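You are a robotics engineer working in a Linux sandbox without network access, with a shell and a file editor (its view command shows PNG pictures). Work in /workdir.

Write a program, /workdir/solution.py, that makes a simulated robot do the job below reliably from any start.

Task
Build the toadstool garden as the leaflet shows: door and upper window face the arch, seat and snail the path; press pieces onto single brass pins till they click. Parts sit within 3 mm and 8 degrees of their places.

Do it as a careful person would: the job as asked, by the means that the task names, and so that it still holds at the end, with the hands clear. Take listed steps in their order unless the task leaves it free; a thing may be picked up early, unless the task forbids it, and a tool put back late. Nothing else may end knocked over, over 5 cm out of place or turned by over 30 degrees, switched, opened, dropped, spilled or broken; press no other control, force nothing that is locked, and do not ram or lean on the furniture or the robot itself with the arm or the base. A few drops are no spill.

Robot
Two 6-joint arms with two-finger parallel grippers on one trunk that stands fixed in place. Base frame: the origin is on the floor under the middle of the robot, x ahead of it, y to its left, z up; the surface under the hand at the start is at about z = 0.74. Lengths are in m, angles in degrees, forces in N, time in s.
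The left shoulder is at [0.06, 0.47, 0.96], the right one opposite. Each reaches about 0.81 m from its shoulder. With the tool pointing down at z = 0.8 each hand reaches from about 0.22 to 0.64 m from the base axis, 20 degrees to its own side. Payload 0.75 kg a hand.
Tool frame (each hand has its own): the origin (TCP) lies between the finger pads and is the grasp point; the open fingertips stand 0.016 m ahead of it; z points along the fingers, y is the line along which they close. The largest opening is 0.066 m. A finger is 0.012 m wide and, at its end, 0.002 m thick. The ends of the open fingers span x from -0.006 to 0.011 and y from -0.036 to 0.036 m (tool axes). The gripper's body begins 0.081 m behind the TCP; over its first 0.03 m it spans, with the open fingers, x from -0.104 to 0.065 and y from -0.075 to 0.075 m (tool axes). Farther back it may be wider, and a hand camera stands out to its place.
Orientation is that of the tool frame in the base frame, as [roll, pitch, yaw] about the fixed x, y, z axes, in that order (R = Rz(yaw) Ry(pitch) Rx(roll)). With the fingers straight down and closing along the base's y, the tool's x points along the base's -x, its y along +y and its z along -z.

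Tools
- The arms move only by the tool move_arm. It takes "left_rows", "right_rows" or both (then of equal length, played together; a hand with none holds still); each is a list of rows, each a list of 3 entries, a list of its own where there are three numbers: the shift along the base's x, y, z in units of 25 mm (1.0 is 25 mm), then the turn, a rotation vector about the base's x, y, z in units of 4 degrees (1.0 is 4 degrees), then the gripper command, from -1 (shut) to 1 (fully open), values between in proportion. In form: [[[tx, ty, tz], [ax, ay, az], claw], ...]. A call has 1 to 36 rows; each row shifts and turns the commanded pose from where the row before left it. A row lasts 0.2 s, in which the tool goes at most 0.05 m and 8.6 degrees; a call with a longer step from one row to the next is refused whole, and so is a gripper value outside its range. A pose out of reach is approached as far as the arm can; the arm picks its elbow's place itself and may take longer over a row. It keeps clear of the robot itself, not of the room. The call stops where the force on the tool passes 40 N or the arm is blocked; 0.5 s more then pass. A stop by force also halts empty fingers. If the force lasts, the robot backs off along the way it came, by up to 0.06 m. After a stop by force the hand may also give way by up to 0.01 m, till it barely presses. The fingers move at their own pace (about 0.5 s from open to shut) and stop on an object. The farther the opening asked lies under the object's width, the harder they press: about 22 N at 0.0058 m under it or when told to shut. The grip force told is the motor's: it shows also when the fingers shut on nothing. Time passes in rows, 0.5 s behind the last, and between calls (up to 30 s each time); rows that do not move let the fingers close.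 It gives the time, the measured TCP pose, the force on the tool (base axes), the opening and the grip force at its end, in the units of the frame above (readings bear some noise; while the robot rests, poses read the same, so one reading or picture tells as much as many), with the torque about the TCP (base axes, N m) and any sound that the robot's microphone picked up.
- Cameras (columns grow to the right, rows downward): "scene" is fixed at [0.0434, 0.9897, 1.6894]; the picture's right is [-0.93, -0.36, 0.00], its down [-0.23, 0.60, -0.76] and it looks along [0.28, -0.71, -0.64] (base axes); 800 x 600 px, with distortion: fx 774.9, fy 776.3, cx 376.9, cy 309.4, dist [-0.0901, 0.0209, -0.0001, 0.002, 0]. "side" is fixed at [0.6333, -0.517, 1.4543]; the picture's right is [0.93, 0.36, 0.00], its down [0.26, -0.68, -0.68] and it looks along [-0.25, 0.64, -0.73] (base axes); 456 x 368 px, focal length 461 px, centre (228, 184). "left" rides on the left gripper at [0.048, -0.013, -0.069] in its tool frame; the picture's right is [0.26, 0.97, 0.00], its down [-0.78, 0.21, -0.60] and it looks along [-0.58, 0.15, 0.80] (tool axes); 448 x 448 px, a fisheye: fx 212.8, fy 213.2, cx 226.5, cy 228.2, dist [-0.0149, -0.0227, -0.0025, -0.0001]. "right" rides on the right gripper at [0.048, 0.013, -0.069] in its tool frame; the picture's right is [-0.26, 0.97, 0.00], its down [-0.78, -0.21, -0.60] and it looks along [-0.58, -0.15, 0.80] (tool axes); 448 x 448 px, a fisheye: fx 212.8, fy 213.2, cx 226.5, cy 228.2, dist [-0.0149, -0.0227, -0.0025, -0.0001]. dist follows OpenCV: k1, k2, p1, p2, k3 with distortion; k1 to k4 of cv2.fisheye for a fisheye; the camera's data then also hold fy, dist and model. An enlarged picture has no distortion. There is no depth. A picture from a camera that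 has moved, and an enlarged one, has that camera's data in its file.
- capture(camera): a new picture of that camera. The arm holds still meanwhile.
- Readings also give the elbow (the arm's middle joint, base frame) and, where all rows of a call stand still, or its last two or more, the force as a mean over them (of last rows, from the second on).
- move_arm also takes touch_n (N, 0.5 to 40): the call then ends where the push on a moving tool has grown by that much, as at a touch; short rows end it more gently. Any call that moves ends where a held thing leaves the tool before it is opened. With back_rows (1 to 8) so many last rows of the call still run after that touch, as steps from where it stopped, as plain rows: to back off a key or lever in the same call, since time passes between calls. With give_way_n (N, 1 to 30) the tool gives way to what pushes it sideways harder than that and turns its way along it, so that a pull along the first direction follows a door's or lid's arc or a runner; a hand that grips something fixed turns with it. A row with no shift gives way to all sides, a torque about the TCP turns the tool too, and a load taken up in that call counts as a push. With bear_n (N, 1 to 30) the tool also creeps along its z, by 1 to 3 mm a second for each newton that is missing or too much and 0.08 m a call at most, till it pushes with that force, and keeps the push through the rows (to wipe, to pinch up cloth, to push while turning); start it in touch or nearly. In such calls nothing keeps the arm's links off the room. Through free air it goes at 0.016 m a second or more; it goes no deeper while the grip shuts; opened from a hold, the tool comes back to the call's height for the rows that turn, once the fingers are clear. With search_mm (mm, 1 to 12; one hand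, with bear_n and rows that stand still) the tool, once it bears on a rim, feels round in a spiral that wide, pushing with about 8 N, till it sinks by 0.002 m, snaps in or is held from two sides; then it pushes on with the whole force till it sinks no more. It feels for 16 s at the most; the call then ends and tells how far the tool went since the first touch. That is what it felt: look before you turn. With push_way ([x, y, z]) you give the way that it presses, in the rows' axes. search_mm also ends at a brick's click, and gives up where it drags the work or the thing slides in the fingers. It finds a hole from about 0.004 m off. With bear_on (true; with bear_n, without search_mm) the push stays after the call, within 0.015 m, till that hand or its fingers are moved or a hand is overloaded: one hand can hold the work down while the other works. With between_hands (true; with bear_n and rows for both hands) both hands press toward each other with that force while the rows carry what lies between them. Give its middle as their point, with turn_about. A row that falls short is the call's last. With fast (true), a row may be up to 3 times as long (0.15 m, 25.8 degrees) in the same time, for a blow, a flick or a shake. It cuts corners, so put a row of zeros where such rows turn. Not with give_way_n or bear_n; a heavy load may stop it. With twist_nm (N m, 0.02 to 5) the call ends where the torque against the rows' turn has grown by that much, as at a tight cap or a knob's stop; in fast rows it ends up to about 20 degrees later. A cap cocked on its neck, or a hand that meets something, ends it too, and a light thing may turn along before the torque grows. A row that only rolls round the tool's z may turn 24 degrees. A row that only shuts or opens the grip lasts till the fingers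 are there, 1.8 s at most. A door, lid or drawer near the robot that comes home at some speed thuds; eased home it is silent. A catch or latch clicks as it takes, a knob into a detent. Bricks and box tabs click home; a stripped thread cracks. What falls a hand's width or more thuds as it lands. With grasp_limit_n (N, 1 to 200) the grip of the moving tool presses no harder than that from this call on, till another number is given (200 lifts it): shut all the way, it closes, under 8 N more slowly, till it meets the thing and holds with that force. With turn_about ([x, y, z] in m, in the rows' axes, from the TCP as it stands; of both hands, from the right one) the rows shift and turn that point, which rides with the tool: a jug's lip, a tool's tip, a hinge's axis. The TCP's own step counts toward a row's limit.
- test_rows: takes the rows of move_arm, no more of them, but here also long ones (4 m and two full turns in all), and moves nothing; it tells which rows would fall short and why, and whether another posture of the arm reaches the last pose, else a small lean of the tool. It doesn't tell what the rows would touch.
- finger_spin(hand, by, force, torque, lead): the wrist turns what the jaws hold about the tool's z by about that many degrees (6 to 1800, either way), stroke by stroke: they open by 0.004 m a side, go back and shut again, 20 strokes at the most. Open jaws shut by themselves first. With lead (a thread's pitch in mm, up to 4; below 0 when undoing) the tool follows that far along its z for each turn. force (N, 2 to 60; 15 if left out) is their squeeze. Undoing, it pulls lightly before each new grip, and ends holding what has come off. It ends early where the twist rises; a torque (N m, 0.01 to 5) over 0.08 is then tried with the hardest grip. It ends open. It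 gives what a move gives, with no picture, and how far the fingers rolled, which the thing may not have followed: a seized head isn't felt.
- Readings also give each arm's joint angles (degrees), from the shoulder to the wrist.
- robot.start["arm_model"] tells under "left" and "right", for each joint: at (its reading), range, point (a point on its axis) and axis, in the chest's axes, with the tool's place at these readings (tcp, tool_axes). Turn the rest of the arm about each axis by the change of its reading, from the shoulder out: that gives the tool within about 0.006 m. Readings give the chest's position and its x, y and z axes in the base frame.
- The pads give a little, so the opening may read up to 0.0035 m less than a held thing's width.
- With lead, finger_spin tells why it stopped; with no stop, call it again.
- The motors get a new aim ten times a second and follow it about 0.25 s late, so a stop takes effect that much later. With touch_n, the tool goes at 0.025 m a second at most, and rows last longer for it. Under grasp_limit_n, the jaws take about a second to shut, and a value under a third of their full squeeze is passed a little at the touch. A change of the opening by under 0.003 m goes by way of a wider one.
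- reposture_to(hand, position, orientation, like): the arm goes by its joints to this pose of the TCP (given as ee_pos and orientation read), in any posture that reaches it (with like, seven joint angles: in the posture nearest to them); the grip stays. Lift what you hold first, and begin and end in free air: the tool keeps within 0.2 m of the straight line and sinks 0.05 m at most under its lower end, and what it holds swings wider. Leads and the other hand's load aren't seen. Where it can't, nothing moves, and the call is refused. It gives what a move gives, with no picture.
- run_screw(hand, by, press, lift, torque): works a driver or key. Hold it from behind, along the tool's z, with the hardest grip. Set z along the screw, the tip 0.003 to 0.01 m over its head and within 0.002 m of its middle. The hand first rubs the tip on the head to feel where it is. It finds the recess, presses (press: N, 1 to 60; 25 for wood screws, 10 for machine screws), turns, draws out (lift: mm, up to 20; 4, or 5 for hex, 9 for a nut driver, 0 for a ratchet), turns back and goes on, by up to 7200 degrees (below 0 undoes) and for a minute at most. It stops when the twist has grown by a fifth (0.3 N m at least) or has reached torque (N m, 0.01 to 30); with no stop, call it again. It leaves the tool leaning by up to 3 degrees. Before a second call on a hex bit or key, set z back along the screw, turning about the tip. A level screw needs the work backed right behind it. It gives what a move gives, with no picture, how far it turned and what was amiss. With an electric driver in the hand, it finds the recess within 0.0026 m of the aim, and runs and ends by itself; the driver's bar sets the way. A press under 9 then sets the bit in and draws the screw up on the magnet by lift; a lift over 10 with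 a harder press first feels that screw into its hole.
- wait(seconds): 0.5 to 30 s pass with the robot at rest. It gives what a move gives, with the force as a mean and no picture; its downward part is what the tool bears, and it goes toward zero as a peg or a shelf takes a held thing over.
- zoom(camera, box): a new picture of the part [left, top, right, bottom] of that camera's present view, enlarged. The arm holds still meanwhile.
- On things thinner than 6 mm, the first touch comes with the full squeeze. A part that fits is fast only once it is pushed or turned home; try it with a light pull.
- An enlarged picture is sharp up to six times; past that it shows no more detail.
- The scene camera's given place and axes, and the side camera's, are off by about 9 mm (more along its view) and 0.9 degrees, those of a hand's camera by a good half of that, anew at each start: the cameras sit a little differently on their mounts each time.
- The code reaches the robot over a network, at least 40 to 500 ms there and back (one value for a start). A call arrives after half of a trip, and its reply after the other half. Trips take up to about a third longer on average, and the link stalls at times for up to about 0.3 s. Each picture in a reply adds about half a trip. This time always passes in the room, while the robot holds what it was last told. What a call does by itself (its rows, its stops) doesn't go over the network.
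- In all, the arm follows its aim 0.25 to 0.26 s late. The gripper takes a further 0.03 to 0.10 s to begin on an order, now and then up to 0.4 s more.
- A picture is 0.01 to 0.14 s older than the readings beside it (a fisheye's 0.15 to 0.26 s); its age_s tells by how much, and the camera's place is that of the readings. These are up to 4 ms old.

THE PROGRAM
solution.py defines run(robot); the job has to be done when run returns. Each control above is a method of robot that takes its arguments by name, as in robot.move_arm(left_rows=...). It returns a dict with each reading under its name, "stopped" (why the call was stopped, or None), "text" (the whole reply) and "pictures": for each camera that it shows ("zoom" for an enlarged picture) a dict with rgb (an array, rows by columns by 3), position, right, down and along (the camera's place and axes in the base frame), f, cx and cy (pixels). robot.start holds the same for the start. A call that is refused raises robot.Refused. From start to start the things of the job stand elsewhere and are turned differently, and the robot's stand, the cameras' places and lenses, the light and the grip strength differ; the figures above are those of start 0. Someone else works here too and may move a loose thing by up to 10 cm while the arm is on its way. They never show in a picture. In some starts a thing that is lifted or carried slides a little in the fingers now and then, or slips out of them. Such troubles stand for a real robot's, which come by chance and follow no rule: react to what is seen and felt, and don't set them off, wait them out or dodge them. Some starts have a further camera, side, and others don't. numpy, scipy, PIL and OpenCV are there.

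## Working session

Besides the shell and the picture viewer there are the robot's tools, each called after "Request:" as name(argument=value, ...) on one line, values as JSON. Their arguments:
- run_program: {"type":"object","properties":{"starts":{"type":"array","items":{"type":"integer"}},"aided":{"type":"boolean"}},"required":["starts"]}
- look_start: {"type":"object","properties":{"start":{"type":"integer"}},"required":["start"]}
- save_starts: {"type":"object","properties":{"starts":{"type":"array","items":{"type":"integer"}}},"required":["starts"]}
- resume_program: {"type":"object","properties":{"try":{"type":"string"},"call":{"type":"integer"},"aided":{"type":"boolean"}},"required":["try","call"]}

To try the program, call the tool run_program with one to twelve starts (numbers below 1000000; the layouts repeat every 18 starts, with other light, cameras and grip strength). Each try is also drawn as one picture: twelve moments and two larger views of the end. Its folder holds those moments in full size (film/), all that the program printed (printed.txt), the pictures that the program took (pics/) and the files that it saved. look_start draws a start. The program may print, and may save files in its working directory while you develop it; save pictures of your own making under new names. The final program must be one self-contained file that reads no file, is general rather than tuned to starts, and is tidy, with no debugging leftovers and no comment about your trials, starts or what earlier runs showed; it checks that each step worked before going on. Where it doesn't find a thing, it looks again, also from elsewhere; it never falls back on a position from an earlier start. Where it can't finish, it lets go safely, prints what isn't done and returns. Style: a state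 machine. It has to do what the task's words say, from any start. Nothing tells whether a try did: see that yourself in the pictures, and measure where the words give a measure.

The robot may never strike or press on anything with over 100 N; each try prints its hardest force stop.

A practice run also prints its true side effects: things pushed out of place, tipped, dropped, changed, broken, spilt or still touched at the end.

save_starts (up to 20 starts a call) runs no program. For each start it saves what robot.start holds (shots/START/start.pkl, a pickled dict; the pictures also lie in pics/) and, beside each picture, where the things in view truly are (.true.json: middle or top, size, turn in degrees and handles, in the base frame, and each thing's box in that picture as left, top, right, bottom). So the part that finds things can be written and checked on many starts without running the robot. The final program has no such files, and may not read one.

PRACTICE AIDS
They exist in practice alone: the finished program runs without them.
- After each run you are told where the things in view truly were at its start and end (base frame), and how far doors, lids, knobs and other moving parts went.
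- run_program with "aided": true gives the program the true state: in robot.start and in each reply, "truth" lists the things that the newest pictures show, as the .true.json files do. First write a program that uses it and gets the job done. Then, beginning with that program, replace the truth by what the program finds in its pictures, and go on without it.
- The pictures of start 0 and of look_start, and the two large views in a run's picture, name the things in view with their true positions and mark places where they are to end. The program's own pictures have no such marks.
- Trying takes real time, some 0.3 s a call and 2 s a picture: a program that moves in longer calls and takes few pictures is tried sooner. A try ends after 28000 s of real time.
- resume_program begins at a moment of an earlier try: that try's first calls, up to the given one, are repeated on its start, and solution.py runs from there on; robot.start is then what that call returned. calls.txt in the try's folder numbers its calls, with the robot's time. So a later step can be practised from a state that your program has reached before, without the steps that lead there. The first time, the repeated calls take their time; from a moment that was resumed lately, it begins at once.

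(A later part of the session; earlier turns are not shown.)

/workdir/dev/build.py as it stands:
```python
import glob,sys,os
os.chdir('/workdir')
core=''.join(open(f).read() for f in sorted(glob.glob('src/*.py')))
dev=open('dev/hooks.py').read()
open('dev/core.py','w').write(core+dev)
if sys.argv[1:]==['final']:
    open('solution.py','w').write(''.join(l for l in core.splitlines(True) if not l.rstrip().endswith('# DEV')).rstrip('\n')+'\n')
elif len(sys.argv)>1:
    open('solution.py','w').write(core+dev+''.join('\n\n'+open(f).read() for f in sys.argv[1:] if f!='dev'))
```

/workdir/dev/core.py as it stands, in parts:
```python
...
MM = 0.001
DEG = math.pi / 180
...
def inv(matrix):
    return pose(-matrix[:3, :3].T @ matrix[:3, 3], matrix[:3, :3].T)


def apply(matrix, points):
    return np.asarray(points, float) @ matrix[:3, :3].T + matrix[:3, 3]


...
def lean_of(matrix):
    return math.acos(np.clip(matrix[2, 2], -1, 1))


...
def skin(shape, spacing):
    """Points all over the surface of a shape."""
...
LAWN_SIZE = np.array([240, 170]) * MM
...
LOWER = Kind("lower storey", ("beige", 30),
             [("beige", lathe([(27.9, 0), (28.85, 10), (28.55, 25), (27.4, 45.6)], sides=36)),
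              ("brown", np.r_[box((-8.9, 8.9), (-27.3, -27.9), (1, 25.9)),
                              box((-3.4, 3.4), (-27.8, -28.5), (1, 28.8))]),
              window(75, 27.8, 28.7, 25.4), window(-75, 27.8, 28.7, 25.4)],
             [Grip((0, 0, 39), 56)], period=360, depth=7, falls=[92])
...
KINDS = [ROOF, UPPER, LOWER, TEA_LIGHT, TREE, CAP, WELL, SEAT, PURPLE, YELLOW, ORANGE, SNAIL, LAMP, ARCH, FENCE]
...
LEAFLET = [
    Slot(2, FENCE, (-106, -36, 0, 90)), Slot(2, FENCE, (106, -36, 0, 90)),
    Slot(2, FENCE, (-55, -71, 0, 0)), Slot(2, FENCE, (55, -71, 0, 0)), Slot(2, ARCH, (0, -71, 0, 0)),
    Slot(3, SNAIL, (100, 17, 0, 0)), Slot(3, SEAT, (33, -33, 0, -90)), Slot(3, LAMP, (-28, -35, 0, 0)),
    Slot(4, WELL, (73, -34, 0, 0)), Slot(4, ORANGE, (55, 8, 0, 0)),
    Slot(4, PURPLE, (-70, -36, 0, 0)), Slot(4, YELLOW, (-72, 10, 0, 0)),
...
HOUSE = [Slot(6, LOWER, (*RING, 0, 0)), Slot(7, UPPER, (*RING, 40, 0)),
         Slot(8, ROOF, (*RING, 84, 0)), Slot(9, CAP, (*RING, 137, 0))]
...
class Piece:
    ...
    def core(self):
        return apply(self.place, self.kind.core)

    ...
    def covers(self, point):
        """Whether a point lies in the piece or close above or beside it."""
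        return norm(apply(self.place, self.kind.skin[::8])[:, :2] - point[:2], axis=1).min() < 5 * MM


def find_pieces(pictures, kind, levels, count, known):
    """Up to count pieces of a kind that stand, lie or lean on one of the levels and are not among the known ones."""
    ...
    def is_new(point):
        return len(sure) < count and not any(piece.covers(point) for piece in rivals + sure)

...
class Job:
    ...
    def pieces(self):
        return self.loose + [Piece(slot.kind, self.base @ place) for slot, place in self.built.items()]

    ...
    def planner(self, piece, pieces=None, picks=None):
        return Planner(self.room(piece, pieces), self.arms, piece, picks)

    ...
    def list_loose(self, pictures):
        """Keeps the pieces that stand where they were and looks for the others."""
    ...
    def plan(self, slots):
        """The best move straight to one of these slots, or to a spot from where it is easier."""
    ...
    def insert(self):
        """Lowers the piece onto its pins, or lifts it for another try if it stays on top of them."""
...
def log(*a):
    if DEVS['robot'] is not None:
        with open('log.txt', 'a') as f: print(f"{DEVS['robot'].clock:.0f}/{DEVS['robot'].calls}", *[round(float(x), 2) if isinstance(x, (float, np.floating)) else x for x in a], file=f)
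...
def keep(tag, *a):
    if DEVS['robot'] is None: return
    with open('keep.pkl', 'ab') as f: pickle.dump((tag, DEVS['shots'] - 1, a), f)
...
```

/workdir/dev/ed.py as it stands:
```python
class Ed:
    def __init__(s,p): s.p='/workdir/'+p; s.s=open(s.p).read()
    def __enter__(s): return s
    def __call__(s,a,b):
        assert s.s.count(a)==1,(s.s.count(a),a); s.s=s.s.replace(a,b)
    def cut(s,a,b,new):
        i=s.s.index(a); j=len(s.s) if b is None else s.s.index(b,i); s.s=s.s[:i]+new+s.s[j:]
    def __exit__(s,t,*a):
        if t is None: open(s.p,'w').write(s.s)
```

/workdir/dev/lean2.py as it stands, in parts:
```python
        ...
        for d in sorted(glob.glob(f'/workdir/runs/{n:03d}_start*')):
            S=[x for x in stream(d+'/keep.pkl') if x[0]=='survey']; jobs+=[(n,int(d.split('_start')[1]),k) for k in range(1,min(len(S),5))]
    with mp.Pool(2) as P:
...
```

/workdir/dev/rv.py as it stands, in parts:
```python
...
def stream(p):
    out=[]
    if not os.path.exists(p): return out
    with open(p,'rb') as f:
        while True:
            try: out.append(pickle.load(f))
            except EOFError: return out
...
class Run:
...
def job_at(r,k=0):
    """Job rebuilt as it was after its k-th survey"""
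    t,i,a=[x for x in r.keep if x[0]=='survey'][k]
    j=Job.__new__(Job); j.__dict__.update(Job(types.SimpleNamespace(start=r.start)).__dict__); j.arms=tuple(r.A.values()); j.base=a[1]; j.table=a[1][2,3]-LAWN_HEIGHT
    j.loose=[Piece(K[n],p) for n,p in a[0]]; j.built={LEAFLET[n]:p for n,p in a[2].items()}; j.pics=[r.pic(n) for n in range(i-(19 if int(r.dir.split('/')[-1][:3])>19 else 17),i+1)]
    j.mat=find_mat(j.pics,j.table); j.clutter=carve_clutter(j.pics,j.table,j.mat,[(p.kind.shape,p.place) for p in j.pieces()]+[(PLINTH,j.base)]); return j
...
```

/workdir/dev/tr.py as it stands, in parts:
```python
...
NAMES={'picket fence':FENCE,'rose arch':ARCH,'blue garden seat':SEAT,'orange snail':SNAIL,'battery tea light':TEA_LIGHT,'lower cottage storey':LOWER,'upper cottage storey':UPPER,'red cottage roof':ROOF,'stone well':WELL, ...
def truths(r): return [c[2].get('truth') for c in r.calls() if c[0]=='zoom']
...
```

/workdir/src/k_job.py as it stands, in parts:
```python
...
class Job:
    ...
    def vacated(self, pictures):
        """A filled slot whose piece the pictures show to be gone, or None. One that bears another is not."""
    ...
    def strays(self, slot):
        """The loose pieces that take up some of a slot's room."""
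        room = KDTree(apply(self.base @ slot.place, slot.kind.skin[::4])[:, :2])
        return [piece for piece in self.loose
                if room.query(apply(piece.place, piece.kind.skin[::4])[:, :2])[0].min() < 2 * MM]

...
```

```bash
cd /workdir/dev && cat > /tmp/doubt.py <<'E'
import sys; sys.path.insert(0,'/workdir/dev')
from tr import *
import core,multiprocessing as mp
def one(a):
    n,s,k=a; r=Run(n,s); T=truths(r); t,i,x=[x for x in r.keep if x[0]=='survey'][k]; out=[]
    core.log=lambda *a: out.append(a) if 'doubt' in a[0] else 0
    j=job_at(r,k); j.loose=[]; j.list_loose(j.pics); res=[]
    tr={}
    for q in range(i-19,i+1):
        for y in T[q] or []: tr[y['name'],tuple(np.round(y['centre'],2))]=y
    for p in j.loose:
        d=[o for o in out if o[1]==p.kind.name and norm(o[3]*MM-p.core)<0.012]
        if not d and not p.fallen: continue
        mid=apply(p.place,(p.kind.skin.max(0)+p.kind.skin.min(0))/2); c=[norm(y['centre']-mid) for y in tr.values() if NAMES.get(y['name']) is p.kind]
        res.append((a,p.kind.name,'fallen' if p.fallen else 'up',(round(d[0][2],2),round(d[0][5],2),d[0][6]) if d else 'sure','err',round(min(c)/MM) if c else None,(p.core/MM).round().tolist()))
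    return res
if __name__=='__main__':
    jobs=[]
    for n in (24,25,46):
        for d in sorted(glob.glob(f'/workdir/runs/{n:03d}_start*')):
            S=[x for x in stream(d+'/keep.pkl') if x[0]=='survey']; jobs+=[(n,int(d.split('_start')[1]),k) for k in range(1,min(len(S),7))]
    with mp.Pool(2) as P:
        for res in P.imap(one,jobs):
            for x in res: print(*x,flush=True)
E
nproc; timeout 570 python /tmp/doubt.py 2>&1 | cut -c1-150
```

```text
2
(24, 71, 1) snail up (np.float32(0.61), np.float32(0.56), 320) err 2 [669.0, -149.0, 762.0]
(24, 71, 3) yellow toadstool fallen sure err 2 [296.0, -53.0, 754.0]
(24, 73, 2) lamp fallen sure err None [383.0, -199.0, 748.0]
(24, 73, 3) lamp fallen sure err None [404.0, -202.0, 748.0]
(24, 73, 4) lamp fallen sure err None [415.0, -204.0, 747.0]
(24, 75, 1) fence fallen sure err 3 [313.0, -85.0, 746.0]
(24, 75, 3) well fallen sure err 6 [632.0, -183.0, 754.0]
(24, 75, 4) well fallen sure err 6 [623.0, -167.0, 755.0]
(24, 75, 5) well fallen sure err 6 [633.0, -184.0, 753.0]
(24, 75, 6) well fallen sure err 6 [632.0, -183.0, 754.0]
(24, 76, 1) small cap up (np.float32(0.54), np.float32(0.6), 81) err None [314.0, 337.0, 749.0]
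(24, 76, 1) snail up (np.float32(0.58), np.float32(0.56), 306) err 6 [653.0, -76.0, 762.0]
(24, 76, 1) arch fallen sure err 5 [479.0, -120.0, 745.0]
(24, 76, 2) snail up (np.float32(0.64), np.float32(0.62), 352) err 6 [653.0, -76.0, 763.0]
(24, 76, 3) tree up (np.float32(0.66), np.float32(0.65), 270) err None [332.0, 281.0, 766.0]
(24, 76, 3) snail up (np.float32(0.67), np.float32(0.66), 462) err 6 [652.0, -76.0, 762.0]
(24, 76, 4) small cap up (np.float32(0.54), np.float32(0.58), 82) err None [313.0, 337.0, 749.0]
(24, 76, 4) snail up (np.float32(0.66), np.float32(0.61), 264) err 6 [653.0, -76.0, 762.0]
(24, 76, 5) snail fallen (np.float32(0.74), np.float32(0.74), 317) err 5 [301.0, -8.0, 746.0]
(24, 77, 3) lamp fallen sure err None [570.0, -201.0, 749.0]
(24, 77, 4) lamp fallen sure err None [580.0, -206.0, 749.0]
(24, 78, 1) snail fallen (np.float32(0.69), np.float32(0.69), 474) err 7 [366.0, 61.0, 746.0]
(24, 78, 3) orange toadstool fallen sure err 8 [628.0, -36.0, 754.0]
(24, 78, 4) orange toadstool fallen sure err 8 [628.0, -37.0, 754.0]
(24, 78, 5) orange toadstool fallen (np.float32(0.78), np.float32(0.75), 225) err 8 [628.0, -37.0, 754.0]
(24, 78, 6) orange toadstool fallen (np.float32(0.74), np.float32(0.74), 251) err 8 [628.0, -37.0, 755.0]
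(25, 75, 1) upper storey fallen sure err 4 [483.0, 209.0, 765.0]
(25, 78, 2) orange toadstool fallen (np.float32(0.76), np.float32(0.78), 209) err 8 [661.0, -27.0, 754.0]
(25, 78, 3) orange toadstool fallen (np.float32(0.7), np.float32(0.74), 231) err 8 [661.0, -26.0, 753.0]
(25, 78, 4) orange toadstool fallen sure err 8 [661.0, -27.0, 754.0]
(25, 78, 5) orange toadstool fallen (np.float32(0.77), np.float32(0.75), 211) err 8 [661.0, -26.0, 754.0]
(46, 179, 1) tea light fallen sure err 2 [297.0, 10.0, 758.0]
(46, 179, 2) tea light fallen sure err 2 [296.0, 10.0, 759.0]
(46, 179, 2) tree fallen (np.float32(0.73), np.float32(0.72), 369) err None [349.0, 150.0, 756.0]
(46, 179, 3) lower storey fallen (np.float32(0.77), np.float32(0.75), 408) err 2 [605.0, 171.0, 768.0]
(46, 181, 1) lower storey up (np.float32(0.67), np.float32(0.66), 406) err 4 [446.0, 134.0, 788.0]
(46, 182, 1) roof up (np.float32(0.68), np.float32(0.69), 506) err 6 [586.0, 258.0, 753.0]
(46, 183, 3) upper storey fallen (np.float32(0.54), np.float32(0.57), 43) err 521 [749.0, 459.0, 782.0]
(46, 184, 1) small cap up (np.float32(0.59), np.float32(0.53), 82) err None [313.0, 337.0, 749.0]
(46, 184, 3) upper storey fallen sure err 4 [477.0, 247.0, 766.0]
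(46, 185, 2) lower storey fallen (np.float32(0.58), np.float32(0.59), 150) err 384 [212.0, -346.0, 789.0]
(46, 185, 3) lower storey fallen (np.float32(0.61), np.float32(0.62), 44) err 328 [212.0, 218.0, 769.0]
(46, 185, 4) lower storey fallen (np.float32(0.72), np.float32(0.84), 44) err 490 [632.0, -467.0, 785.0]
(46, 185, 5) lower storey fallen (np.float32(0.56), np.float32(0.52), 156) err 384 [212.0, -346.0, 788.0]
(46, 186, 2) lower storey fallen (np.float32(0.74), np.float32(0.74), 431) err 8 [547.0, 97.0, 786.0]
(46, 187, 2) lower storey fallen (np.float32(0.52), np.float32(0.49), 143) err 959 [203.0, -262.0, 769.0]
(46, 187, 3) lower storey fallen (np.float32(0.59), np.float32(0.59), 130) err 972 [232.0, -277.0, 786.0]
(46, 187, 5) small cap up (np.float32(0.64), np.float32(0.63), 209) err None [599.0, 131.0, 749.0]
```

```bash
cd /workdir && python - <<'E'
import sys; sys.path.insert(0,'dev')
from ed import Ed
with Ed('src/h_find.py') as e:
    e("if fit.length > 40 and is_new(piece.core):","if fit.length > 40 + 40 * piece.fallen and is_new(piece.core):")
    e("""        if support > 0.5 + 0.15 * any(other.covers(piece.core) for other in known) and is_new(piece.core):
""","""        unusual = piece.fallen or any(other.covers(piece.core) for other in known)
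        if support > 0.5 + 0.15 * unusual and is_new(piece.core):
""")
E
python dev/build.py; cat > /tmp/top.py <<'E'
import sys; sys.path.insert(0,'/workdir/dev')
from tr import *
import core
core.log=lambda *a: print(*[np.round(x,2) if not isinstance(x,str) else x for x in a]) if 'doubt' in a[0] and a[5]>0.5 else 0
r=Run(46,185); T=truths(r)
for k in (2,3,4):
    j=job_at(r,k); t,i,x=[x for x in r.keep if x[0]=='survey'][k]
    y=[y for q in range(i-19,i+1) for y in T[q] or [] if NAMES.get(y['name']) is LOWER][-1]; print('truth',y['centre'],y['tilt'])
    j.loose=[p for p in j.loose if p.kind is not LOWER]
    t0=time.time(); f=find_pieces(j.pics,LOWER,(j.base[2,3]+0.02,),1,j.pieces()); print(k,[(p.core/MM,lean_of(p.place)/DEG) for p in f],time.time()-t0)
    for p in f:
        j.loose.append(p); print('picks',[round(m.cost,1) for m in j.planner(p).picks][:5], j.plan([HOUSE[0]]).cost)
E
cd dev; python /tmp/top.py 2>&1 | cut -c1-200; grep -n "class Planner" -A150 ../src/i_room.py
```

```text
truth [0.424, -0.031, 0.801] 25
   doubt lower storey 0.59 [ 211.26 -338.54  808.85] 88.73 0.58 158 88.02
   doubt lower storey 0.47 [ 497.22 -430.08  808.16] 0.0 0.51 63 3.11
   doubt lower storey 0.43 [425.6  -24.99 807.08] 0.0 0.54 340 10.89
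   doubt lower storey 0.42 [428.24 -35.52 808.5 ] 0.0 0.77 300 27.11
2 [(array([426.37, -28.38, 807.17]), 27.111368832969596)] 8.34510064125061
picks [np.float64(0.1), np.float64(0.1), np.float64(0.1), np.float64(0.1), np.float64(0.1)] 1.1334189886335622
truth [0.424, -0.031, 0.801] 25
   doubt lower storey 0.56 [ 425.76 -467.58  806.11] 92.8 0.63 82 99.22
3 [] 8.679654836654663
truth [0.424, -0.031, 0.801] 25
   doubt lower storey 0.45 [432.91 -32.69 801.6 ] 96.54 0.54 382 100.23
   doubt lower storey 0.43 [428.47 -36.89 807.98] 0.0 0.82 372 24.84
4 [(array([426.81, -29.3 , 807.17]), 24.841977008652567)] 9.593106746673584
picks [np.float64(0.0), np.float64(0.0), np.float64(0.0), np.float64(0.1), np.float64(0.1)] 0.8665178816675035
200:class Planner:
201-    """Rates ways to move one piece by how easily the arms reach and how much room the hand has."""
202-
203-    def __init__(self, room, arms, piece, picks=None):
204-        self.room, self.piece, self.known = room, piece, {}
205-        self.turn_matters = piece.kind.period_at(piece.place) > 0
206-        self.grasps = grasps_along(piece.kind, piece.place, arms) if piece.fallen else grasps_of(piece.kind, arms)
207-        self.picks = self.picks_at(piece.place, self.grasps) if picks is None else picks
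208-
209-    def rate(self, arm, stance, place, margin):
210-        tool, opening = place @ stance.tool, stance.opening(margin)
211-        key = arm, round(opening, 3), (tool.round(4) + 0.0).tobytes()
212-        if key not in self.known:
213-            self.known[key] = self.rate_pose(arm, tool, opening)
214-        return self.known[key]
215-
216-    def rate_pose(self, arm, tool, opening):
217-        stretch = max(arm.stretch(tool), arm.stretch(raised(tool, 0.03)))
218-        if stretch > LONGEST_REACH or not arm.reaches(tool, LONGEST_REACH):
219-            return math.inf
220-        joints = arm.inverse(tool)
221-        return (self.room.crowding(apply(tool, hand_points(opening)))
222-                + (max(stretch - 0.54, 0) / 0.035) ** 2 + (max(stretch - EASY_REACH, 0) / 0.003) ** 2
223-                + (max(30 * DEG - joints[4], 0) / (10 * DEG)) ** 2 + (joints[5] / (150 * DEG)) ** 2)
224-
225-    def picks_at(self, place, grasps):
226-        """The grasps that can pick the piece up from this place, best first."""
227-        moves = [Move(grasp.cost + self.rate(grasp.arm, grasp.before, place, PICK_MARGIN), grasp) for grasp in grasps]
228-        return sorted((move for move in moves if move.cost < math.inf), key=lambda move: move.cost)
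229-
230-    def drop(self, grasp, places, cost=0.0):
231-        """The best of these places to put the piece down."""
232-        return cheapest(Move(cost + self.rate(grasp.arm, grasp.after, place, DROP_MARGIN), grasp, place, self.piece)
233-                        for place in places)
234-
235-    def carry(self, picks, places, limit=math.inf):
236-        best = Move()
237-        for pick in picks:
238-            if pick.cost < min(best.cost, limit):
239-                best = cheapest([best, self.drop(pick.grasp, places, pick.cost)])
240-        return best
241-
242-    def direct(self, slot, goal):
243-        """The best way straight to the piece's place in the garden."""
244-        picks = [pick for pick in self.picks if pick.grasp.exact]
245-        return replace(self.carry(picks, alike(slot.kind, goal)), slot=slot)
246-
247-    def distinct(self, moves):
248-        """The possible moves, best first; for a round piece just one for each arm and tilt."""
249-        chosen = {}
250-        for move in sorted(moves, key=lambda move: move.cost):
251-            if move.cost < math.inf:
252-                grasp = move.grasp
253-                chosen.setdefault(grasp if self.turn_matters else (grasp.arm, round(grasp.after.tilt, 3)), move)
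254-        return list(chosen.values())
255-
256-    def to_spot(self, firsts, posture, wanted=lambda place: True, lasts=None):
257-        """The best way to a wanted free place, counting the best of the last moves, if any, from there on."""
258-        best = Move()
259-        for cost, spot in self.room.free_spots(norm(apply(posture, self.piece.kind.skin)[:, :2], axis=1).max()):
260-            turns = [upright(*spot, yaw * DEG) @ posture for yaw in range(0, 360, 20)]
261-            for places in [[place] for place in turns] if self.turn_matters else [turns]:
262-                move = self.carry(firsts, list(filter(wanted, places)), best.cost - cost)
263-                move.cost += cost
264-                if move.cost < best.cost and lasts is not None:
265-                    move.cost += min((last.cost + self.rate(last.grasp.arm, last.grasp.before, place, PICK_MARGIN)
266-                                      for last in lasts if move.cost + last.cost < best.cost for place in places),
267-                                     default=math.inf)
268-                best = cheapest([best, move])
269-        return best
270-
271-    def detour(self, goal=None, wanted=lambda place: True):
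272-        """The best way to a wanted place on the table, and from there with a new grasp to the goal, if any."""
273-        kind, lasts = self.piece.kind, None
274-        if goal is not None:
275-            lasts = self.distinct(self.drop(grasp, alike(kind, goal), grasp.cost)
276-                                  for grasp in self.grasps if grasp.exact)
277-        return self.to_spot(self.distinct(self.picks), kind.posture_near(self.piece.place), wanted, lasts)
278-
279-    def stand_up(self):
280-        """The best way to stand a fallen piece on its foot, or to lay it where that is easier."""
281-        piece = self.piece
282-        grasps = [replace(grasp, after=Stance(piece.kind, grasp.after.tool))
283-                  for grasp in self.grasps if np.allclose(grasp.before.tool, grasp.after.tool)]
284-        lasts = self.distinct(self.to_spot([Move(grasp.cost, grasp)], np.eye(4))
285-                              for grasp in grasps if grasp.after.possible)
286-        move = cheapest(replace(last, cost=last.cost + self.rate(last.grasp.arm, last.grasp.before, piece.place,
287-                                                                 PICK_MARGIN)) for last in lasts)
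288-        aside = self.to_spot(self.picks, piece.kind.posture_near(piece.place), lasts=lasts)
289-        return aside if aside.cost + 5 + 10 * piece.detours < move.cost else move
290-
291-
292-def rocked(kind, place):
293-    """The pose that a leaning piece takes as it rocks about its lowest point till it rests."""
294-    points = apply(place, kind.skin)
295-    lowest = points[points[:, 2].argmin()]
296-    turn = Rotation.align_vectors([(0, 0, 1)], [place[:3, :3] @ kind.posture_near(place)[2, :3]])[0].as_matrix()
297-    return kind.resting(pose(lowest, turn) @ pose(-lowest) @ place, lowest[2])
298-
299-
300-def alike(kind, place):
301-    """All poses in which the piece looks as it does in this one."""
302-    return [place @ upright(0, 0, 0, yaw) for yaw in np.arange(0, 359 * DEG, kind.period or 15 * DEG)]
303-
304-
```

```bash
cd /workdir && python - <<'E'
import sys; sys.path.insert(0,'dev')
from ed import Ed
with Ed('src/k_job.py') as e:
    e("""        while slot := self.vacated(pictures):
            del self.built[slot]
        self.list_loose(pictures)
""","""        unseen = {}
        while slot := self.vacated(pictures):
            unseen[slot] = self.built.pop(slot)
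        self.list_loose(pictures)
        for slot, own in unseen.items():
            if self.lacking(slot.kind) and self.strays(slot):   # it is only hidden by what has fallen onto it
                self.built[slot] = own
""")
    e("""        for kind in KINDS:
            count = sum(slot.kind is kind for slot in LEAFLET) - sum(piece.kind is kind for piece in self.pieces())
            self.loose += find_pieces(pictures, kind, (self.table, self.base[2, 3]), count, self.pieces())
""","""        for kind in KINDS:
            self.loose += find_pieces(pictures, kind, (self.table, self.base[2, 3]), self.lacking(kind), self.pieces())
        for kind in KINDS:
            perched = find_pieces(pictures, kind, [self.base[2, 3] + PERCH_HEIGHT], self.lacking(kind), self.pieces())
            self.loose += [piece for piece in perched
                           if self.built and (np.abs(apply(inv(self.base), piece.core)[:2]) < LAWN_SIZE / 2).all()]
""")
    e("""    def room(self, without=None, pieces=None):
""","""    def lacking(self, kind):
        \"\"\"How many pieces of a kind are neither built in nor found.\"\"\"
        return sum(slot.kind is kind for slot in LEAFLET) - sum(piece.kind is kind for piece in self.pieces())

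    def room(self, without=None, pieces=None):
""")
    e("""SURVEY_TURNS = (0, 40, -40)
""","""SURVEY_TURNS = (0, 40, -40)
PERCH_HEIGHT = 20 * MM      # over the lawn, of a piece that has fallen onto others
""")
E
python dev/build.py; cd dev; timeout 560 python lean2.py "[46]" 2>&1 | grep -v "^      " | cut -c1-200
```

```text
(46, 179, 2) 19 19 [] 21 s
(46, 179, 3) 19 19 [] 20 s
(46, 181, 1) 19 19 [] 32 s
(46, 181, 4) 18 18 [] 3 s
(46, 182, 1) 19 19 [] 2 s
(46, 183, 2) 17 17 [] 30 s
(46, 183, 3) 17 17 [] 35 s
(46, 183, 4) 17 17 [] 36 s
(46, 184, 1) 19 19 [] 4 s
(46, 185, 2) 19 19 [] 29 s
(46, 185, 3) 18 17 [] 34 s
(46, 185, 4) 17 18 [] 40 s
(46, 186, 2) 19 19 [] 18 s
(46, 187, 2) 19 18 [] 23 s
(46, 187, 3) 19 18 [] 19 s
(46, 187, 4) 19 18 [] 25 s
35 surveys
```

```bash
cd /workdir && python - <<'E'
import sys; sys.path.insert(0,'dev')
from ed import Ed
with Ed('src/k_job.py') as e:
    e("""        for kind in KINDS:
            perched""","""        for kind in KINDS if self.built else ():
            perched""")
    e("""if self.built and (np.abs(apply(inv(self.base)""","""if (np.abs(apply(inv(self.base)""")
E
python dev/build.py && python dev/build.py final && python -m py_compile solution.py && awk 'length>120' solution.py | wc -l && grep -c "DEV\|log(" solution.py; grep -n "log(" solution.py | head; python -m pyflakes solution.py 2>&1 | head; cp solution.py backup/final_e.py; rm -rf backup/src_e; cp -r src backup/src_e; md5sum solution.py; wc -l solution.py; diff backup/final_d.py solution.py
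```

```text
0
4
37:def rot_log(matrix):
74:    return np.r_[end[:3, 3] - start[:3, 3], rot_log(end[:3, :3] @ start[:3, :3].T)]
373:    red, green, blue = np.moveaxis(np.log(np.asarray(rgb, np.float32) + PEDESTAL), -1, 0)
623:        grain = cv2.GaussianBlur(np.log(np.maximum(flat[..., 0] + flat[..., 1], 0) + 8), (0, 0), 1.0)
python3.13: No module named pyflakes
000fcd839c2ff0e03f86b83d09714351  solution.py
2194 solution.py
1022,1023c1022,1023
< def calibrate(sightings, base):
<     """Fits the arms' errors to (arm, joint readings, camera pose on the base) triples.
---
> def calibrate(sightings, base, spare=2):
>     """Fits the arms' errors to (arm, joint readings, camera pose on the base) triples, of which some can be spared.
1049a1050,1053
>     misfits = np.sqrt(np.mean(solution.fun[:-len(spread)].reshape(-1, 6) ** 2, axis=1))
>     if spare and misfits.max() > 5:
>         worst = misfits.argmax()
>         return calibrate(sightings[:worst] + sightings[worst + 1:], base, spare - 1)
1242a1247
>     rivals = [piece for piece in known if piece.kind.colour == kind.colour]
1245c1250
<         return len(sure) < count and not any(piece.covers(point) for piece in known + sure)
---
>         return len(sure) < count and not any(piece.covers(point) for piece in rivals + sure)
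1256c1261
<             if fit.length > 40 and is_new(piece.core):
---
>             if fit.length > 40 + 40 * piece.fallen and is_new(piece.core):
1267c1272,1273
<         if support > 0.5 and is_new(piece.core):
---
>         unusual = piece.fallen or any(other.covers(piece.core) for other in known)
>         if support > 0.5 + 0.15 * unusual and is_new(piece.core):
1590a1597
> PERCH_HEIGHT = 20 * MM      # over the lawn, of a piece that has fallen onto others
1620a1628,1631
>     def lacking(self, kind):
>         """How many pieces of a kind are neither built in nor found."""
>         return sum(slot.kind is kind for slot in LEAFLET) - sum(piece.kind is kind for piece in self.pieces())
> 
1736a1748
>         unseen = {}
1738c1750
<             del self.built[slot]
---
>             unseen[slot] = self.built.pop(slot)
1739a1752,1754
>         for slot, own in unseen.items():
>             if self.lacking(slot.kind) and self.strays(slot):   # it is only hidden by what has fallen onto it
>                 self.built[slot] = own
1757c1772
<         """A filled slot whose piece the pictures show to be gone, or None."""
---
>         """A filled slot whose piece the pictures show to be gone, or None. One that bears another is not."""
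1758a1774
>         bearing = {UNDER.get(slot) for slot in placed}
1762c1778
<             if fit.length > 60 and fit.support < 0.25:
---
>             if fit.length > 60 and fit.support < 0.25 and slot not in bearing:
1774,1775c1790,1794
<             count = sum(slot.kind is kind for slot in LEAFLET) - sum(piece.kind is kind for piece in self.pieces())
<             self.loose += find_pieces(pictures, kind, (self.table, self.base[2, 3]), count, self.pieces())
---
>             self.loose += find_pieces(pictures, kind, (self.table, self.base[2, 3]), self.lacking(kind), self.pieces())
>         for kind in KINDS if self.built else ():
>             perched = find_pieces(pictures, kind, [self.base[2, 3] + PERCH_HEIGHT], self.lacking(kind), self.pieces())
>             self.loose += [piece for piece in perched
>                            if (np.abs(apply(inv(self.base), piece.core)[:2]) < LAWN_SIZE / 2).all()]
```

```bash
cd /workdir/dev && sed 's/range(1,min(len(S),5))/range(0,min(len(S),1))/' lean2.py > lean3.py && timeout 570 python lean3.py "[22,23,24,25,26,32,37,40,46]" 2>&1 | grep -v "^      " | cut -c1-200
```

```text
(22, 53, 0) 19 19 [('snail', [9.0, 11.0, 0.0], 0, 0)] 20 s
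(22, 58, 0) 19 19 [] 20 s
(22, 63, 0) 19 19 [('roof', [4.0, -12.0, -1.0], 0, 0), ('upper storey', [-1.0, -13.0, 1.0], 0, 0), ('fence', [-6.0, -12.0, 1.0], 0, 0), ('fence', [-8.0, -12.0, 1.0], 0, 0)] 6 s
(23, 67, 0) 19 19 [] 11 s
(23, 74, 0) 19 19 [] 21 s
(24, 71, 0) 19 19 [('snail', [10.0, 11.0, -0.0], 0, 0)] 23 s
(24, 76, 0) 19 19 [] 24 s
(25, 81, 0) 19 19 [('upper storey', [-0.0, -12.0, 1.0], 0, 0), ('fence', [-6.0, -11.0, 2.0], 0, 0), ('fence', [-8.0, -13.0, 1.0], 0, 0)] 6 s
(25, 85, 0) 19 19 [] 16 s
(26, 89, 0) 19 19 [] 20 s
(26, 92, 0) 19 19 [] 17 s
(26, 94, 0) 19 19 [] 21 s
(32, 117, 0) 19 19 [('roof', [4.0, -11.0, -0.0], 0, 0), ('upper storey', [-1.0, -12.0, 1.0], 0, 0), ('fence', [-6.0, -12.0, 1.0], 0, 0), ('fence', [-8.0, -12.0, 1.0], 0, 0)] 7 s
(37, 138, 0) 19 19 [] 15 s
(40, 157, 0) 19 19 [] 12 s
(46, 179, 0) 19 19 [] 20 s
(46, 182, 0) 19 19 [] 19 s
(46, 184, 0) 19 19 [] 31 s
70 surveys
```

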